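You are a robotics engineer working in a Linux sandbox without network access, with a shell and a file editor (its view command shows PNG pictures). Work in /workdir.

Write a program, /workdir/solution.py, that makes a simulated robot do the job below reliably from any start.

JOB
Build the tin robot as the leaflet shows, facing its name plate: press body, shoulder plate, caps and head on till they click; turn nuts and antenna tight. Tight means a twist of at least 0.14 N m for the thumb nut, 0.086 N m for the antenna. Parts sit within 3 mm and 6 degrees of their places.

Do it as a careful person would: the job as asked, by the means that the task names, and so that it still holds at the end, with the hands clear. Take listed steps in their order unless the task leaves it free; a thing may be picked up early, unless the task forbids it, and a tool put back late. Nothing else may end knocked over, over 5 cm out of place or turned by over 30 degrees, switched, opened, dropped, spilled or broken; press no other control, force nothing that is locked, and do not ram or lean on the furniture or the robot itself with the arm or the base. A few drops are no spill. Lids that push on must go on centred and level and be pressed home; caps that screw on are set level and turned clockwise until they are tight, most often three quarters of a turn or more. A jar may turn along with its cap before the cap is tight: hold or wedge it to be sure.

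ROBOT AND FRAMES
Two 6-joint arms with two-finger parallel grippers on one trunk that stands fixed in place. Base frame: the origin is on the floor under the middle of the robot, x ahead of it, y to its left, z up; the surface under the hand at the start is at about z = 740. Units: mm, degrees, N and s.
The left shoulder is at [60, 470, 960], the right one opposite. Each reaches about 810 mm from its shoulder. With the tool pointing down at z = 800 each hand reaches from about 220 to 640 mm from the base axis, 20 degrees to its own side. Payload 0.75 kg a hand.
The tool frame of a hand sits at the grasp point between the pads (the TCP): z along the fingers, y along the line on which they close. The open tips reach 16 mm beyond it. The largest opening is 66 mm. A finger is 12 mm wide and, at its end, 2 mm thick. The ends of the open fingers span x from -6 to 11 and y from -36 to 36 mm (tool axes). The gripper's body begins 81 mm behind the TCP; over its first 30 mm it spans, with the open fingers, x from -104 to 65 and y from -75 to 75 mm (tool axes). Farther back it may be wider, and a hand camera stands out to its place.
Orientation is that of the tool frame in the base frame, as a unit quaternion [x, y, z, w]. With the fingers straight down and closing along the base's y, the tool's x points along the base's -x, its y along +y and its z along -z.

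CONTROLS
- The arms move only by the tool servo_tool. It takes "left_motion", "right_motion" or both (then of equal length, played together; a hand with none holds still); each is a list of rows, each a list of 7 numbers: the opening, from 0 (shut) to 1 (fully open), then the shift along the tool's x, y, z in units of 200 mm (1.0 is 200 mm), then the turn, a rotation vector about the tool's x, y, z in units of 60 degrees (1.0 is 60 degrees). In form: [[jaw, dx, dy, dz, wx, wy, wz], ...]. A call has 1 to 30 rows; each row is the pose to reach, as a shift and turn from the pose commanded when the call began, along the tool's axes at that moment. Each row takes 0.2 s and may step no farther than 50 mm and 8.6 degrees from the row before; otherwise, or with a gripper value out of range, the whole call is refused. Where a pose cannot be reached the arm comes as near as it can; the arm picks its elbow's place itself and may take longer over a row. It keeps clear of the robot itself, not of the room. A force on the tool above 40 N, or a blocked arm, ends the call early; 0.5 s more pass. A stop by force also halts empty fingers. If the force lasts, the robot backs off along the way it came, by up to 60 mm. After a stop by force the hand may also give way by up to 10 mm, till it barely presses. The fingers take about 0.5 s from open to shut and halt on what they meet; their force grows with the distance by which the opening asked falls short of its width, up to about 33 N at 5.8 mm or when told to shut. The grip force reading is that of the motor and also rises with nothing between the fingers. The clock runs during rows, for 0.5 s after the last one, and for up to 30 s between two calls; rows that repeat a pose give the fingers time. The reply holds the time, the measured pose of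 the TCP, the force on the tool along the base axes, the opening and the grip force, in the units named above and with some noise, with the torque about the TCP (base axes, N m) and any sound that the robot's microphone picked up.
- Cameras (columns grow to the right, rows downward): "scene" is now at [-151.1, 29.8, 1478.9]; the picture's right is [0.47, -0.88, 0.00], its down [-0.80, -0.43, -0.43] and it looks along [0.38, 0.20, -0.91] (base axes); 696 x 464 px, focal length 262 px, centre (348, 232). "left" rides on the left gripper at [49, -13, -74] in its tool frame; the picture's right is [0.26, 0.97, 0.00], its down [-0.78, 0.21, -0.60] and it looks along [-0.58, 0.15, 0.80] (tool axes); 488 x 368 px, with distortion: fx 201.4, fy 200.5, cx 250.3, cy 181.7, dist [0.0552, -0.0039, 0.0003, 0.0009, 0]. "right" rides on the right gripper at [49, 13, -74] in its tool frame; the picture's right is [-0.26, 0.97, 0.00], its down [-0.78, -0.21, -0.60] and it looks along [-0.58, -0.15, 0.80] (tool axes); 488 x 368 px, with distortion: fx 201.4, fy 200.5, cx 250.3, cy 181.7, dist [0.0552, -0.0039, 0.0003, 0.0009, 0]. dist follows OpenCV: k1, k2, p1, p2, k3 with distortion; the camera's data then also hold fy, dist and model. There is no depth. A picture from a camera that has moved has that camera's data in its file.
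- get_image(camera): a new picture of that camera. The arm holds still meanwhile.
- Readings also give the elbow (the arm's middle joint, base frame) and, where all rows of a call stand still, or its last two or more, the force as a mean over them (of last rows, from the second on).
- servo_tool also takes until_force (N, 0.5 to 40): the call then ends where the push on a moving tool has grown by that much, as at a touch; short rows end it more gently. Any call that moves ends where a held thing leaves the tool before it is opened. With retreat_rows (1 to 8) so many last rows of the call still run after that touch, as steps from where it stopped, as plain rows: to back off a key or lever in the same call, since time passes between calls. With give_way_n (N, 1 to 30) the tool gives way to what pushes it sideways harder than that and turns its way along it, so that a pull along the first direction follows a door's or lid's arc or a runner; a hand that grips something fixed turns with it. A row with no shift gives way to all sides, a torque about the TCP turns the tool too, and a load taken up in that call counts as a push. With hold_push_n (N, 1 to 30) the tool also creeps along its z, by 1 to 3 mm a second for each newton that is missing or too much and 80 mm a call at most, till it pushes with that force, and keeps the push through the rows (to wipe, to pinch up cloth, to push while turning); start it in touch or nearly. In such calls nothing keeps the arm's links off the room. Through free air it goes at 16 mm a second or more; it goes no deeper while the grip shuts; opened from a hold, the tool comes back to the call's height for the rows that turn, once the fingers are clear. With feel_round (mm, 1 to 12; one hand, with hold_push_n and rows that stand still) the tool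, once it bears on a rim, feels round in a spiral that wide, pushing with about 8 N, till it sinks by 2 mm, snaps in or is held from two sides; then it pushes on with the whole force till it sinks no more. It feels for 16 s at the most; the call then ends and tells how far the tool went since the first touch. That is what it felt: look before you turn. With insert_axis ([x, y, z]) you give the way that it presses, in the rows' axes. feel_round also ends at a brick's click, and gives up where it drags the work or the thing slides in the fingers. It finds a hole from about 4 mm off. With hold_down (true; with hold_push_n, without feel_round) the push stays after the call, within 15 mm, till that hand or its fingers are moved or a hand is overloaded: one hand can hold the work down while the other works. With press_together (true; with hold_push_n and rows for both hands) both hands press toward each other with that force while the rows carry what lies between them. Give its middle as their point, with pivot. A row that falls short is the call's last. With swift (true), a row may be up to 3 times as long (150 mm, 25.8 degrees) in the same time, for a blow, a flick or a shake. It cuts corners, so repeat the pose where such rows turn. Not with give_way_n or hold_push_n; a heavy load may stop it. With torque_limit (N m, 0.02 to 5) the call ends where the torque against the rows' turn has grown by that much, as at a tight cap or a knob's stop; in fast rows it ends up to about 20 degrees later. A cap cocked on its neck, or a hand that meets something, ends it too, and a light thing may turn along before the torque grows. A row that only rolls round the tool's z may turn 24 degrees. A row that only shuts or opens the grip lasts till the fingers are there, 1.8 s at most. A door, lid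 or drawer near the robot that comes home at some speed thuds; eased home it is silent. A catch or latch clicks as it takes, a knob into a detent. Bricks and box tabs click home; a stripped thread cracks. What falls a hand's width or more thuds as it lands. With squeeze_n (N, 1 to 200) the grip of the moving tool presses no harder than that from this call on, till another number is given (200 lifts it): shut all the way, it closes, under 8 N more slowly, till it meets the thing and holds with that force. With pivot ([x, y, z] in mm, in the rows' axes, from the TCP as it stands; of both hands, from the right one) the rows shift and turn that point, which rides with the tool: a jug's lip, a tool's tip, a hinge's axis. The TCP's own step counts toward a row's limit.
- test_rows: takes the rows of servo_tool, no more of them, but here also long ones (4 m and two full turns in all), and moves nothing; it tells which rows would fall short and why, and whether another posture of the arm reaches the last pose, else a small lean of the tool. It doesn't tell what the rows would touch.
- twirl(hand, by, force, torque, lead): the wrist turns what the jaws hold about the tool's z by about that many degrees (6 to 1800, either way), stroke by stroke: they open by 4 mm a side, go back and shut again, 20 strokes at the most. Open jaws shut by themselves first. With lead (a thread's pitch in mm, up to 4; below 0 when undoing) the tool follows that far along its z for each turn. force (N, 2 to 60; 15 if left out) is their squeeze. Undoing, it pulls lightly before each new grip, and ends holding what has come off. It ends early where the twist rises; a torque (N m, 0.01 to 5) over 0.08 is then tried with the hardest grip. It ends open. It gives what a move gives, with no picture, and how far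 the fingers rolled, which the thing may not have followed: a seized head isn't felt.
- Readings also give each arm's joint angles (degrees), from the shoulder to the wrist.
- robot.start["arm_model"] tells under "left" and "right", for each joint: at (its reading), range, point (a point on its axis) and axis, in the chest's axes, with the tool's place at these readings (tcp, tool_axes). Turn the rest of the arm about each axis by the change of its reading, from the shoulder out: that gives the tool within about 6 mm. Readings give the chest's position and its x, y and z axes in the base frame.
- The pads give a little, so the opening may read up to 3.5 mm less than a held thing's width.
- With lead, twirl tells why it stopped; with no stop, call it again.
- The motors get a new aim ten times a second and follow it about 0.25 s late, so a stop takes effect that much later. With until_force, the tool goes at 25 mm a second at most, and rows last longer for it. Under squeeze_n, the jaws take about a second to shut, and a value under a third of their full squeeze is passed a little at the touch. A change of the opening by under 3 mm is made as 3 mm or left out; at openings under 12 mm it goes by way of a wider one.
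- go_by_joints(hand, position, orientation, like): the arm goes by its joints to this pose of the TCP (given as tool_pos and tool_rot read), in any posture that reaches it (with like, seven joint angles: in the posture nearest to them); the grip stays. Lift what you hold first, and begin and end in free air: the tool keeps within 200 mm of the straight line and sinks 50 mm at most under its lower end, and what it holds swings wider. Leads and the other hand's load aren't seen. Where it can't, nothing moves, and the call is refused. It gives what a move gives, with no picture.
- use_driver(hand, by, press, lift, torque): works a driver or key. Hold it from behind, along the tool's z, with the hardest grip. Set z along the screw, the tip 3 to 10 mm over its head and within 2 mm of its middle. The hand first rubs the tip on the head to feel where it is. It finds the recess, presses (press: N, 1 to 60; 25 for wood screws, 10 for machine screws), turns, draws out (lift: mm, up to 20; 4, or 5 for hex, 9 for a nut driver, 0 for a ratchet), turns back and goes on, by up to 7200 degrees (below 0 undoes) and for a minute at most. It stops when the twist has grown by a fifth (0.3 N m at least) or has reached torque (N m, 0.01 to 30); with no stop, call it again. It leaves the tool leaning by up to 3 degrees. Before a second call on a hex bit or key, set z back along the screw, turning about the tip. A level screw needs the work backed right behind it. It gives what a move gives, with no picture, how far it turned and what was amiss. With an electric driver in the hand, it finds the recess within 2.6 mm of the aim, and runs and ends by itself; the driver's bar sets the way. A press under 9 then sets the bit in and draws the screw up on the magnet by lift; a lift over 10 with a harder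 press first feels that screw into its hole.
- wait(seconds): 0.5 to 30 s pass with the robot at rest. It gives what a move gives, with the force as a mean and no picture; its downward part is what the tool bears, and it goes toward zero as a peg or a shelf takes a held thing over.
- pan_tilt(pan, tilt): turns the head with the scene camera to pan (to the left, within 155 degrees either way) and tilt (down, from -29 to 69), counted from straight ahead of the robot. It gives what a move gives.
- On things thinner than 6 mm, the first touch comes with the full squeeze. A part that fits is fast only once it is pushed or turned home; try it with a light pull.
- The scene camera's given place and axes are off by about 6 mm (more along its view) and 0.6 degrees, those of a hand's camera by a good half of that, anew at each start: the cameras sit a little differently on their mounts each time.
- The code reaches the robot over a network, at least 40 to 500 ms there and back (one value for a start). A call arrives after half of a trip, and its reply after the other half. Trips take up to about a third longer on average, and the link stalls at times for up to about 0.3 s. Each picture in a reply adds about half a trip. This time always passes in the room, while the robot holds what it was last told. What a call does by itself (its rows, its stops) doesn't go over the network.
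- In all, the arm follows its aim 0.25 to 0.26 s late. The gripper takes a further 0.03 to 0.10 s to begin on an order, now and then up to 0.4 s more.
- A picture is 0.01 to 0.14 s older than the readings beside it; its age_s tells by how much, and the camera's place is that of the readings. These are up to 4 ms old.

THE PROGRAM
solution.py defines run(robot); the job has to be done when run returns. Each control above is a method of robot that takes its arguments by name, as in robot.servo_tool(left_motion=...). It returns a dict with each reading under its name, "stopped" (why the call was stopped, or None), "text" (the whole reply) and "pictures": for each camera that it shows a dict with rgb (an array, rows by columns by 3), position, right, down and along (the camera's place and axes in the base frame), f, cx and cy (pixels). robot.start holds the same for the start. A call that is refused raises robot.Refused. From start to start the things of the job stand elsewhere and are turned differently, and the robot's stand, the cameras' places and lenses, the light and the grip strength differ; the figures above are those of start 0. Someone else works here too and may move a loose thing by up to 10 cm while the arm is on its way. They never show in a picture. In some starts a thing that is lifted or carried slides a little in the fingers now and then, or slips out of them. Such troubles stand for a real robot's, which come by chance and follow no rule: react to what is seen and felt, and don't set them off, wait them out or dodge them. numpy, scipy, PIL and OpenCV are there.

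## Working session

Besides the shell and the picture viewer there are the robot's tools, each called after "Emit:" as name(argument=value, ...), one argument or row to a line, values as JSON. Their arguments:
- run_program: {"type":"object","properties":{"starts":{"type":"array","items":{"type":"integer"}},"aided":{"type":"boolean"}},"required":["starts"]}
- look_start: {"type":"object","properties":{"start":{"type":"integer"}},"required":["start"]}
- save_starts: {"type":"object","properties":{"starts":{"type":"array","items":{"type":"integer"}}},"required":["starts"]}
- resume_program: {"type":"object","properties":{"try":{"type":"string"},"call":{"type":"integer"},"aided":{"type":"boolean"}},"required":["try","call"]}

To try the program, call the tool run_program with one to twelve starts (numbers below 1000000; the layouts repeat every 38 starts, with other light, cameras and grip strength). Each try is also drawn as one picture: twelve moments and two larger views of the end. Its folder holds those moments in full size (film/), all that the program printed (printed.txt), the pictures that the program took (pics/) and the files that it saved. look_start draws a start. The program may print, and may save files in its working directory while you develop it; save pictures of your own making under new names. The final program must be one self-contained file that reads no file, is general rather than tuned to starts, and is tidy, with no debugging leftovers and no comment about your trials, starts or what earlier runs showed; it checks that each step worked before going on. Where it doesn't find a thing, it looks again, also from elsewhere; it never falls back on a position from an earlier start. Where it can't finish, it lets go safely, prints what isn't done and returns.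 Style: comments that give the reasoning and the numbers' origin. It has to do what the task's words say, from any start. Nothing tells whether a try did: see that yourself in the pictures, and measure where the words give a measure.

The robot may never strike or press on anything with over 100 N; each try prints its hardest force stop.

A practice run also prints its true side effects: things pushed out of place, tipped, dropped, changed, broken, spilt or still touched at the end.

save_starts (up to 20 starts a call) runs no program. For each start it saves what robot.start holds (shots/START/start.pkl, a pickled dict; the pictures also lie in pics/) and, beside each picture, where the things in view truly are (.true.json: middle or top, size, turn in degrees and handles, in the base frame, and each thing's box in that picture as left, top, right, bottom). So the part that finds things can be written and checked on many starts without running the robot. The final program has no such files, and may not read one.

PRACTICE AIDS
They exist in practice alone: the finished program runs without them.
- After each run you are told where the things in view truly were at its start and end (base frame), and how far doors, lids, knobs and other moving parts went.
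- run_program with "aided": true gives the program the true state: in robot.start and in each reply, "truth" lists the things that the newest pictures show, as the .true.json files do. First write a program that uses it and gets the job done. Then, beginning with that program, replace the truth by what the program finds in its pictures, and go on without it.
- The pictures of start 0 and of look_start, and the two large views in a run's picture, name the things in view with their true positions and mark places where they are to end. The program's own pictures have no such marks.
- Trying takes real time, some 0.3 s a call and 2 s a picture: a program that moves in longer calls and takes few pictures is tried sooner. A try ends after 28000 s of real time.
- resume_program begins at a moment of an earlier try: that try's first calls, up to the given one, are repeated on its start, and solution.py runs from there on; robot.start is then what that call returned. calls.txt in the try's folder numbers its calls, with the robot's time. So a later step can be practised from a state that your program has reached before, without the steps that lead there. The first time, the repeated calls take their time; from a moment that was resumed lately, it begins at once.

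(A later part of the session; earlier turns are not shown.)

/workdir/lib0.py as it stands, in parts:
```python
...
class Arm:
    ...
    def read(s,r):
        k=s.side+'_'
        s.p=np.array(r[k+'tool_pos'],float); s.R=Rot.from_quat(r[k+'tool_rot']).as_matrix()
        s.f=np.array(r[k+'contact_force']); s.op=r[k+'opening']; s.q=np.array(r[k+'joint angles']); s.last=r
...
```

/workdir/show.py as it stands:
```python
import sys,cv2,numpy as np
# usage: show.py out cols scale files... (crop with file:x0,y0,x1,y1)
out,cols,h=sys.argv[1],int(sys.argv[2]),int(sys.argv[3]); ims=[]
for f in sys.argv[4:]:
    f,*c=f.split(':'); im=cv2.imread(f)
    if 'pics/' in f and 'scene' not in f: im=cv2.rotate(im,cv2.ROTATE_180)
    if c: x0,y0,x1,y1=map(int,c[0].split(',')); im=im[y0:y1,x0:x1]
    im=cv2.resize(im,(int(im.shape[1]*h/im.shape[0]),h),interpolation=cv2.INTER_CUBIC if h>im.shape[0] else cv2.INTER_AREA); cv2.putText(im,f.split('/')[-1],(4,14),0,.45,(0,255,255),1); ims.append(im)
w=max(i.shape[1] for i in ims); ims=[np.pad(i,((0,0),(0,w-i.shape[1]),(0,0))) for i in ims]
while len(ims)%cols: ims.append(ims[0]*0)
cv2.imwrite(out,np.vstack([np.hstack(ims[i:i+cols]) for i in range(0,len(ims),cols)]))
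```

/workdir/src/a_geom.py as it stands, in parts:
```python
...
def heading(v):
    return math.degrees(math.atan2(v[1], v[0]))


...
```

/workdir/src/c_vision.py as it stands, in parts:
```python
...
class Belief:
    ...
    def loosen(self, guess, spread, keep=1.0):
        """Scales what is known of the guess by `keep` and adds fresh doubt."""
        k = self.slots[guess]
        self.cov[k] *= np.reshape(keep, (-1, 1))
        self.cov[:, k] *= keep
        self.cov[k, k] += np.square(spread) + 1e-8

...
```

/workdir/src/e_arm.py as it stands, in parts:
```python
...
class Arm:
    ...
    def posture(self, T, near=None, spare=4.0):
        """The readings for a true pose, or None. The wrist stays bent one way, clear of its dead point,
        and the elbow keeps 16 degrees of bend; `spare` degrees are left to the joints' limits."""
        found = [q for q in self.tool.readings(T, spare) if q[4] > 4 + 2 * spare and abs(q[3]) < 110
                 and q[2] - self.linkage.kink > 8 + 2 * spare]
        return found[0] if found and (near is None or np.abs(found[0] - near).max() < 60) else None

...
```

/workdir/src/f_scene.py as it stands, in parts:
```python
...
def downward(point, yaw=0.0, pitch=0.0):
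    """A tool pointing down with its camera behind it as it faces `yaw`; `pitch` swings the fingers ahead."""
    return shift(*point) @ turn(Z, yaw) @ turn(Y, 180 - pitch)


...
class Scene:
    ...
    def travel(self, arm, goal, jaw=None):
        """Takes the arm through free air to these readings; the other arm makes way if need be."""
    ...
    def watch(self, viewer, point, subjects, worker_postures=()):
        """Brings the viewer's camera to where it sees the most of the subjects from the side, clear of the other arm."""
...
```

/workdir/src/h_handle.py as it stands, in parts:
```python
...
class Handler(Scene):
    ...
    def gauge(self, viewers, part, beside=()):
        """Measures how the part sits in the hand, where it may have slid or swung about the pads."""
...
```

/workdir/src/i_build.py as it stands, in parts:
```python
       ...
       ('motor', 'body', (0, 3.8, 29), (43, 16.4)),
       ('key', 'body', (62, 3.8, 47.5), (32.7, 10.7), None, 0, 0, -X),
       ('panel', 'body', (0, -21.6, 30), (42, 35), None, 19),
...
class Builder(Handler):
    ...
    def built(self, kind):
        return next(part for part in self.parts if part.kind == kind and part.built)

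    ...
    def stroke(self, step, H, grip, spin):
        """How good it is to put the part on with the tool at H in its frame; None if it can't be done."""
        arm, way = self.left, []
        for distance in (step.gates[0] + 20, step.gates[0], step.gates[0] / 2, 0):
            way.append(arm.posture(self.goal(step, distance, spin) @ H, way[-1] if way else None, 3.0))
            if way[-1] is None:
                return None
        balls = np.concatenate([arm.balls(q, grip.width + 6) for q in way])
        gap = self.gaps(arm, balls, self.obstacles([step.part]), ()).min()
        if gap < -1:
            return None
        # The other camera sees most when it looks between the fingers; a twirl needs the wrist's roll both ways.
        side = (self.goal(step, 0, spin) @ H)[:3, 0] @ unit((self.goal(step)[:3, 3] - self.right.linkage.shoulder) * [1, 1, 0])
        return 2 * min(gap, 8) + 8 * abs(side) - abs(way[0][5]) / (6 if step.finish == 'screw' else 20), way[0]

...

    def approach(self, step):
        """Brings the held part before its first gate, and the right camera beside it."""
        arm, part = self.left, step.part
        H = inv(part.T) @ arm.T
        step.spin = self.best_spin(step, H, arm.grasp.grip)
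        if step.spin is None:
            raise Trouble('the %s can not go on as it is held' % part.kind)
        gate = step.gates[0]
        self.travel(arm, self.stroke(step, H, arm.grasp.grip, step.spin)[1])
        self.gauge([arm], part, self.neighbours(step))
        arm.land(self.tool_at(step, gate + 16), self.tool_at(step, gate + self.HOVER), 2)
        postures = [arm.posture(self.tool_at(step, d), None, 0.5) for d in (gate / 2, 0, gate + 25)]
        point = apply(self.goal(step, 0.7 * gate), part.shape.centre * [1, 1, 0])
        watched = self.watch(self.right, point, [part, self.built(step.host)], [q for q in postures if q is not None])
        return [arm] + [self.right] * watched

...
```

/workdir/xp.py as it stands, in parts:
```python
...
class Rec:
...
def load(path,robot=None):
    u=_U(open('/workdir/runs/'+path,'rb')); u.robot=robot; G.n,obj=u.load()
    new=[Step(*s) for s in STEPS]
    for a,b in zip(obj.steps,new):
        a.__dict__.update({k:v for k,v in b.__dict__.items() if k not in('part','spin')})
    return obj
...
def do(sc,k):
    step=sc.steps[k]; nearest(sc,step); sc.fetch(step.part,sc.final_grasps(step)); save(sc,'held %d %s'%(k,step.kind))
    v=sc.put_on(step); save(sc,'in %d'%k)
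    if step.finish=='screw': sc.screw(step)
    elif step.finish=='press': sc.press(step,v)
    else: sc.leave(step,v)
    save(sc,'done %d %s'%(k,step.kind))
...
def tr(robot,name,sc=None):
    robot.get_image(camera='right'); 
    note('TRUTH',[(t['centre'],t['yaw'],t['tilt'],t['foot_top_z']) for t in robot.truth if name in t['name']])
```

View /workdir/v/a.png

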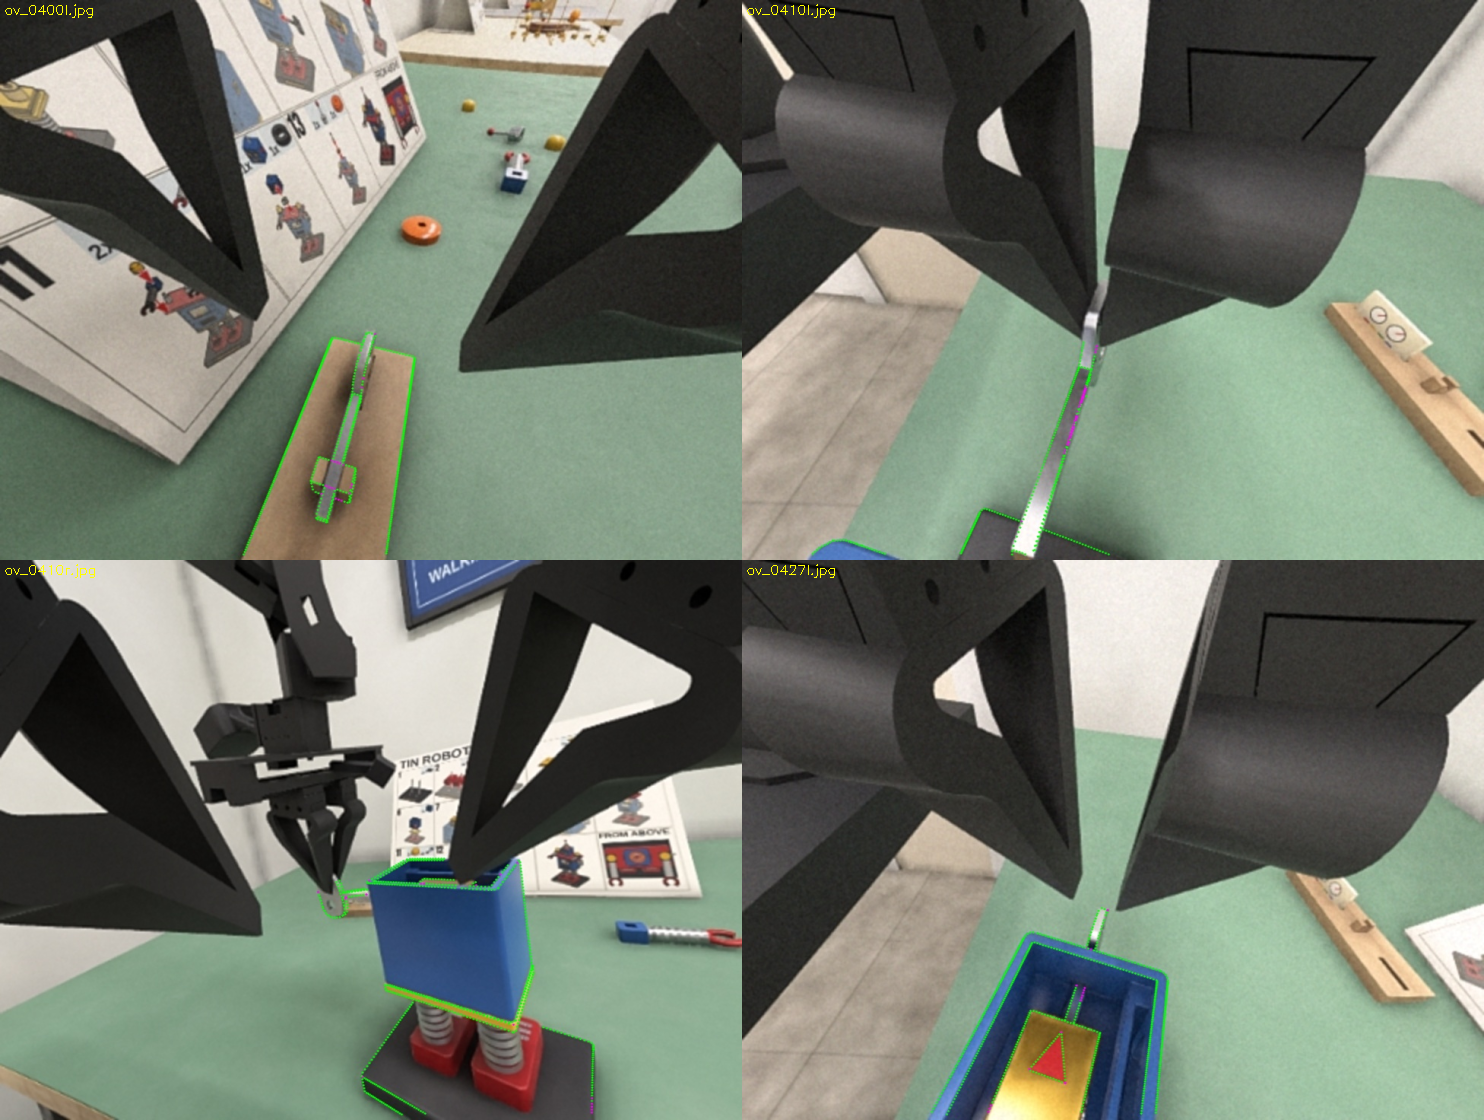

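```bash
cd /workdir; python - <<'E'
p='src/i_build.py'; s=open(p).read()
s=s.replace("(62, 3.8, 47.5), (32.7, 10.7)","(58, 3.8, 47.3), (36.7, 14.7)")
s=s.replace("for distance in (step.gates[0] + 20, step.gates[0], step.gates[0] / 2, 0):","for distance in (step.gates[0] + 20, step.gates[0], (step.gates[0] + step.stop) / 2, step.stop):")
s=s.replace("for d in (gate / 2, 0, gate + 25)]","for d in (gate / 2, step.stop, gate + 25)]")
s=s.replace("""    def approach(self, step):
""","""    def present(self, part):
        \"\"\"The hand that holds a flat part sees it edge on, so the other camera is shown its face.\"\"\"
        arm, spot = self.left, self.built('stand').T[:3, 3] + 215 * Z
        facing = heading(spot - self.right.linkage.shoulder)
        postures = [arm.posture(downward(spot, facing + yaw)) for yaw in (-75, -105, 75, 105)]
        self.travel(arm, min((q for q in postures if q is not None), key=lambda q: abs(q[5])))
        if self.watch(self.right, part.centre, [part]):
            self.belief.loosen(part.guess, [1, 0, 2, 0, 3, 0])
            self.gauge(self.arms, part)

    def approach(self, step):
""")
s=s.replace("""        arm, part = self.left, step.part
        H = inv(part.T) @ arm.T
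""","""        arm, part = self.left, step.part
        if part.kind in RACKED:
            self.present(part)
        H = inv(part.T) @ arm.T
""")
open(p,'w').write(s)
E
cat > solution.py <<'E'
import sys; sys.path.insert(0,'/workdir')
from xp import *
def run(robot):
    robot=Rec(robot); sc=load('031_start4/ck_429.pkl',robot); L,R=sc.arms
    do(sc,10); tr(robot,'panel')
    do(sc,11); tr(robot,'shoulder')
    do(sc,12); tr(robot,'arm')
E
```

```text
(no output)
```

Emit:
resume_program(
  try="031_start4",
  call=429,
  aided=true,
)

```text
start 4: the program crashed; ended at 926 s after 29 calls; force stops 0; side effects: none; picture: runs/032_start4/film.png
truly, at the start (base frame, mm): robot stand middle [473.0, 48.0, 790.0], turned 89.0 degrees; robot foot middle [609.0, 535.0, 748.0], turned 17.0 degrees; robot leg middle [460.0, 176.0, 763.0], turned -55.0 degrees; robot foot middle [472.0, 274.0, 748.0], turned 100.0 degrees; robot leg middle [596.0, 176.0, 763.0], turned -75.0 degrees; hip plate middle [346.0, 111.0, 745.0], turned -47.0 degrees; spring motor middle [315.0, 293.0, 757.0], turned 157.0 degrees; chest panel middle [631.0, 401.0, 761.0], turned -84.0 degrees; winding key middle [639.0, 328.0, 763.0], turned -84.0 degrees; robot arm middle [423.0, -224.0, 748.0], turned -83.0 degrees; robot arm middle [579.0, 4.0, 748.0], turned -1.0 degrees; neck ring middle [418.0, -162.0, 745.0], turned -12.0 degrees; crown disc middle [647.0, 157.0, 745.0], turned -103.0 degrees; thumb nut middle [406.0, 301.0, 747.0], turned 54.0 degrees; thumb nut middle [534.0, 212.0, 747.0], turned -36.0 degrees; robot body middle [440.0, 504.0, 768.0], turned 105.0 degrees
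truly, at the end (base frame, mm): robot stand middle [366.0, 178.0, 790.0], turned 78.0 degrees; robot foot middle [376.0, 198.0, 764.0], turned 78.0 degrees; robot leg middle [356.0, 158.0, 795.0], turned -109.0 degrees; robot foot middle [367.0, 155.0, 764.0], turned 78.0 degrees; robot leg middle [365.0, 201.0, 795.0], turned -132.0 degrees; hip plate middle [361.0, 179.0, 823.0], turned -102.0 degrees; spring motor middle [357.0, 180.0, 869.0], turned 78.0 degrees; chest panel middle [381.0, 172.0, 892.0], turned 78.0 degrees; winding key middle [365.0, 215.0, 869.0], turned 78.0 degrees; robot arm middle [423.0, -224.0, 748.0], turned -83.0 degrees; robot arm middle [579.0, 4.0, 748.0], turned -1.0 degrees; neck ring middle [418.0, -162.0, 745.0], turned -12.0 degrees; crown disc middle [647.0, 157.0, 745.0], turned -103.0 degrees; robot body middle [361.0, 179.0, 859.0], turned 78.0 degrees; shoulder plate middle [329.0, -38.0, 758.0], turned 65.0 degrees; shoulder cap middle [534.0, -101.0, 747.0], turned 76.0 degrees
Traceback (most recent call last):
  File "solution.py", line 6, in run
    do(sc,11); tr(robot,'shoulder')
    ~~^^^^^^^
  File "/workdir/xp.py", line 80, in do
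    step=sc.steps[k]; nearest(sc,step); sc.fetch(step.part,sc.final_grasps(step)); save(sc,'held %d %s'%(k,step.kind))
                                        ~~~~~~~~^^^^^^^^^^^^^^^^^^^^^^^^^^^^^^^^^
  File "/workdir/src/h_handle.py", line 296, in fetch
    if self.pick(arm, part, grasp):
       ~~~~~~~~~^^^^^^^^^^^^^^^^^^
  File "/workdir/src/h_handle.py", line 237, in pick
    if not self.close_on(arm, part, grasp):
           ~~~~~~~~~~~~~^^^^^^^^^^^^^^^^^^
  File "/workdir/src/h_handle.py", line 209, in close_on
    self.travel(arm, arm.posture(self.tool_for(planned, grasp) @ shift(0, 0, -self.BACK), None, 0.5), Arm.FULL)
    ~~~~~~~~~~~^^^^^^^^^^^^^^^^^^^^^^^^^^^^^^^^^^^^^^^^^^^^^^^^^^^^^^^^^^^^^^^^^^^^^^^^^^^^^^^^^^^^^^^^^^^^^^^^
  File "/workdir/src/f_scene.py", line 198, in travel
    arm.play(aims, jaw)
    ~~~~~~~~^^^^^^^^^^^
  File "/workdir/src/e_arm.py", line 175, in play
    raise Trouble('the %s arm was stopped: %s' % (self.side, self.stopped))
dev.Trouble: the left arm was stopped: left hand out of reach, approached as far as the arm can
```

```bash
cd /workdir; cat runs/032_start4/out.txt | cut -c1-220; cat runs/032_start4/printed.txt
```

```text
429 move panel left [ 0.  0. 30.] 0 0 [630.28 400.22 760.98] False
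431     fit l panel 0.83/52 rack 0.84/145 jump 3.1
432   grasp miss [ 0.41 -0.59 -0.25 -0.25 -0.01  0.06] [1.7 0.7 1.5] [-0.02 -0.16  0.22  0.13 -0.25 -0.04]
435     fit l panel 0.80/45 jump 0.7
435   in hand [-0.07 -0.15  1.29 -0.23  0.03  0.18] 2.90
435 CHECKPOINT held 10 panel real 64
439     fit lr panel 0.58/122 jump 0.6
439     fit lr panel 0.48/134 jump 2.0
439     fit lr panel 0.57/119 jump 2.0
439     fit lr panel 0.58/122 jump 2.0
439     fit lr panel 0.48/145 jump 2.5
439     fit lr panel 0.57/120 jump 1.1
439     fit lr panel 0.45/135 jump 1.9
439     fit lr panel 0.46/130 jump 1.8
439     fit lr panel 0.41/131 jump 2.9
439     fit lr panel 0.41/143 jump 3.0
439     fit lr panel 0.42/123 jump 1.2
439     fit lr panel 0.48/141 jump 2.6
439     fit lr panel 0.44/134 jump 2.1
439     fit lr panel 0.50/121 jump 2.3
439     fit lr panel 0.46/146 jump 2.8
439     fit lr panel 0.50/124 jump 1.6
439   in hand [-0.07 -0.24  2.07 -0.37 -0.09  0.14] 2.90
441     fit l panel 0.83/47 body 0.77/103 stand 0.86/83 leg 0.00/0 leg 0.00/0 hip 0.13/1 motor 0.77/48 nut 0.00/0 nut 0.00/0 key 0.00/0 jump 0.8
441   in hand [-0.23 -0.33  1.95 -0.45 -0.05  0.09] 2.90
445     fit lr panel 0.63/109 body 0.74/208 stand 0.86/104 leg 0.70/21 leg 0.68/20 hip 0.81/82 motor 0.76/47 nut 0.00/0 nut 0.00/0 key 0.63/11 jump 5.5
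445   in hand [ 0.42 -0.06 -2.47 -0.75  0.2  -0.35] 2.90
445   lined up 43.27 [-0.36  1.82  0.   -0.23  0.43 -0.75] [0.28 0.25 0.38 0.44 0.46 0.41]
448     fit lr panel 0.54/122 body 0.75/224 stand 0.86/103 leg 0.73/21 leg 0.68/20 hip 0.80/82 motor 0.78/45 nut 0.00/0 nut 0.00/0 key 0.65/11 jump 1.5
448     fit lr panel 0.57/121 body 0.75/205 stand 0.86/103 leg 0.73/21 leg 0.68/20 hip 0.80/82 motor 0.78/45 nut 0.00/0 nut 0.00/0 key 0.65/11 jump 2.2
448     fit lr panel 0.58/122 body 0.75/205 stand 0.86/103 leg 0.73/21 leg 0.68/20 hip 0.80/82 motor 0.78/45 nut 0.00/0 nut 0.00/0 key 0.65/11 jump 3.4
448     fit lr panel 0.57/121 body 0.75/205 stand 0.86/103 leg 0.73/21 leg 0.68/20 hip 0.80/82 motor 0.78/45 nut 0.00/0 nut 0.00/0 key 0.65/11 jump 2.9
448     fit lr panel 0.57/121 body 0.75/205 stand 0.86/104 leg 0.73/21 leg 0.67/20 hip 0.80/82 motor 0.78/45 nut 0.00/0 nut 0.00/0 key 0.65/11 jump 2.5
448     fit lr panel 0.58/112 body 0.75/223 stand 0.86/103 leg 0.73/21 leg 0.68/20 hip 0.80/83 motor 0.78/45 nut 0.00/0 nut 0.00/0 key 0.65/11 jump 2.2
448     fit lr panel 0.46/110 body 0.75/217 stand 0.86/103 leg 0.73/21 leg 0.68/20 hip 0.80/82 motor 0.78/45 nut 0.00/0 nut 0.00/0 key 0.65/11 jump 2.6
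448     fit lr panel 0.46/115 body 0.75/217 stand 0.86/103 leg 0.73/21 leg 0.68/20 hip 0.80/82 motor 0.78/45 nut 0.00/0 nut 0.00/0 key 0.65/11 jump 2.3
448     fit lr panel 0.46/108 body 0.75/217 stand 0.86/103 leg 0.73/21 leg 0.68/20 hip 0.80/82 motor 0.78/45 nut 0.00/0 nut 0.00/0 key 0.65/11 jump 3.2
448     fit lr panel 0.45/102 body 0.75/206 stand 0.86/103 leg 0.73/21 leg 0.68/20 hip 0.80/82 motor 0.78/45 nut 0.00/0 nut 0.00/0 key 0.65/11 jump 3.2
448     fit lr panel 0.49/104 body 0.75/223 stand 0.86/103 leg 0.73/21 leg 0.68/20 hip 0.80/82 motor 0.78/45 nut 0.00/0 nut 0.00/0 key 0.65/11 jump 1.8
448     fit lr panel 0.40/113 body 0.75/213 stand 0.86/103 leg 0.73/21 leg 0.68/20 hip 0.80/82 motor 0.78/46 nut 0.00/0 nut 0.00/0 key 0.65/11 jump 2.2
448     fit lr panel 0.39/121 body 0.75/215 stand 0.86/103 leg 0.73/21 leg 0.68/20 hip 0.80/82 motor 0.78/46 nut 0.00/0 nut 0.00/0 key 0.65/11 jump 2.6
448     fit lr panel 0.43/120 body 0.75/219 stand 0.86/103 leg 0.73/21 leg 0.68/20 hip 0.80/83 motor 0.76/47 nut 0.00/0 nut 0.00/0 key 0.65/11 jump 1.9
448     fit lr panel 0.38/106 body 0.75/206 stand 0.86/103 leg 0.73/21 leg 0.68/20 hip 0.80/82 motor 0.78/45 nut 0.00/0 nut 0.00/0 key 0.65/11 jump 3.0
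448     fit lr panel 0.46/122 body 0.75/223 stand 0.86/103 leg 0.73/21 leg 0.68/20 hip 0.79/82 motor 0.77/46 nut 0.00/0 nut 0.00/0 key 0.65/11 jump 2.0
448   in hand [ 0.35 -0.03 -2.66 -0.86  0.5  -0.41] 2.90
448   lined up 48.14 [-1.39  0.8   0.    0.18  0.32 -0.21] [0.28 0.24 0.36 0.43 0.48 0.39]
449   peck 0 depth 3.6 push 2.2 [ 0.01 -0.58  0.   -0.03 -0.04  0.08] [0. 0. 0.] [0. 0. 0.]
450   peck 0 depth -1.5 push 12.9 [ 0.16 -2.01  0.   -0.33 -0.06  0.07] [0. 0. 0.] [0. 0. 0.]
451   peck 1 depth 3.4 push 2.4 [-0.79  0.31  0.    0.06 -0.27  0.07] [0. 0. 0.] [-0.08  0.75  0.  ]
452   slid 17.50 24.99 [ 1.87 -1.14  0.   -0.26  0.2  -0.12] 14.00
452 CHECKPOINT in 10 real 126
456     fit lr panel 0.48/38 body 0.70/231 stand 0.86/97 leg 0.72/22 leg 0.62/21 hip 0.83/80 motor 0.75/57 nut 0.00/0 nut 0.00/0 key 0.70/24 jump 1.9
456 placed panel 0.48 0.65 [ 0.24  0.37  0.   -0.12 -0.03  1.95]
456 CHECKPOINT done 10 panel real 136
457 TRUTH [([381.0, 172.0, 892.0], 78.0, 34, [861.0, 922.0])]
457 move shoulder left [ 0.  0. 26.] 0 0 [328.4 -37.9 757.7] False
458   >> servo_tool left hand out of reach, approached as far as the arm can: row 12 (row 12: the arm would meet the other arm; short by 17.0 mm and 6.0 degrees)
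Traceback (most recent call last):
  File "solution.py", line 6, in run
    do(sc,11); tr(robot,'shoulder')
    ~~^^^^^^^
  File "/workdir/xp.py", line 80, in do
    step=sc.steps[k]; nearest(sc,step); sc.fetch(step.part,sc.final_grasps(step)); save(sc,'held %d %s'%(k,step.kind))
                                        ~~~~~~~~^^^^^^^^^^^^^^^^^^^^^^^^^^^^^^^^^
  File "/workdir/src/h_handle.py", line 296, in fetch
    if self.pick(arm, part, grasp):
       ~~~~~~~~~^^^^^^^^^^^^^^^^^^
  File "/workdir/src/h_handle.py", line 237, in pick
    if not self.close_on(arm, part, grasp):
           ~~~~~~~~~~~~~^^^^^^^^^^^^^^^^^^
  File "/workdir/src/h_handle.py", line 209, in close_on
    self.travel(arm, arm.posture(self.tool_for(planned, grasp) @ shift(0, 0, -self.BACK), None, 0.5), Arm.FULL)
    ~~~~~~~~~~~^^^^^^^^^^^^^^^^^^^^^^^^^^^^^^^^^^^^^^^^^^^^^^^^^^^^^^^^^^^^^^^^^^^^^^^^^^^^^^^^^^^^^^^^^^^^^^^^
  File "/workdir/src/f_scene.py", line 198, in travel
    arm.play(aims, jaw)
    ~~~~~~~~^^^^^^^^^^^
  File "/workdir/src/e_arm.py", line 175, in play
    raise Trouble('the %s arm was stopped: %s' % (self.side, self.stopped))
dev.Trouble: the left arm was stopped: left hand out of reach, approached as far as the arm can
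```

```bash
cd /workdir; r=runs/032_start4; python show.py v/a.png 2 500 $r/ov_0439l.jpg:250,200,750,600 $r/ov_0439r.jpg:250,200,750,600 $r/ov_0448l.jpg:250,300,750,700 $r/ov_0448r.jpg:250,200,750,600 $r/ov_0456l.jpg:250,300,750,700 $r/ov_0456r.jpg:250,200,750,600
```

```text
(no output)
```

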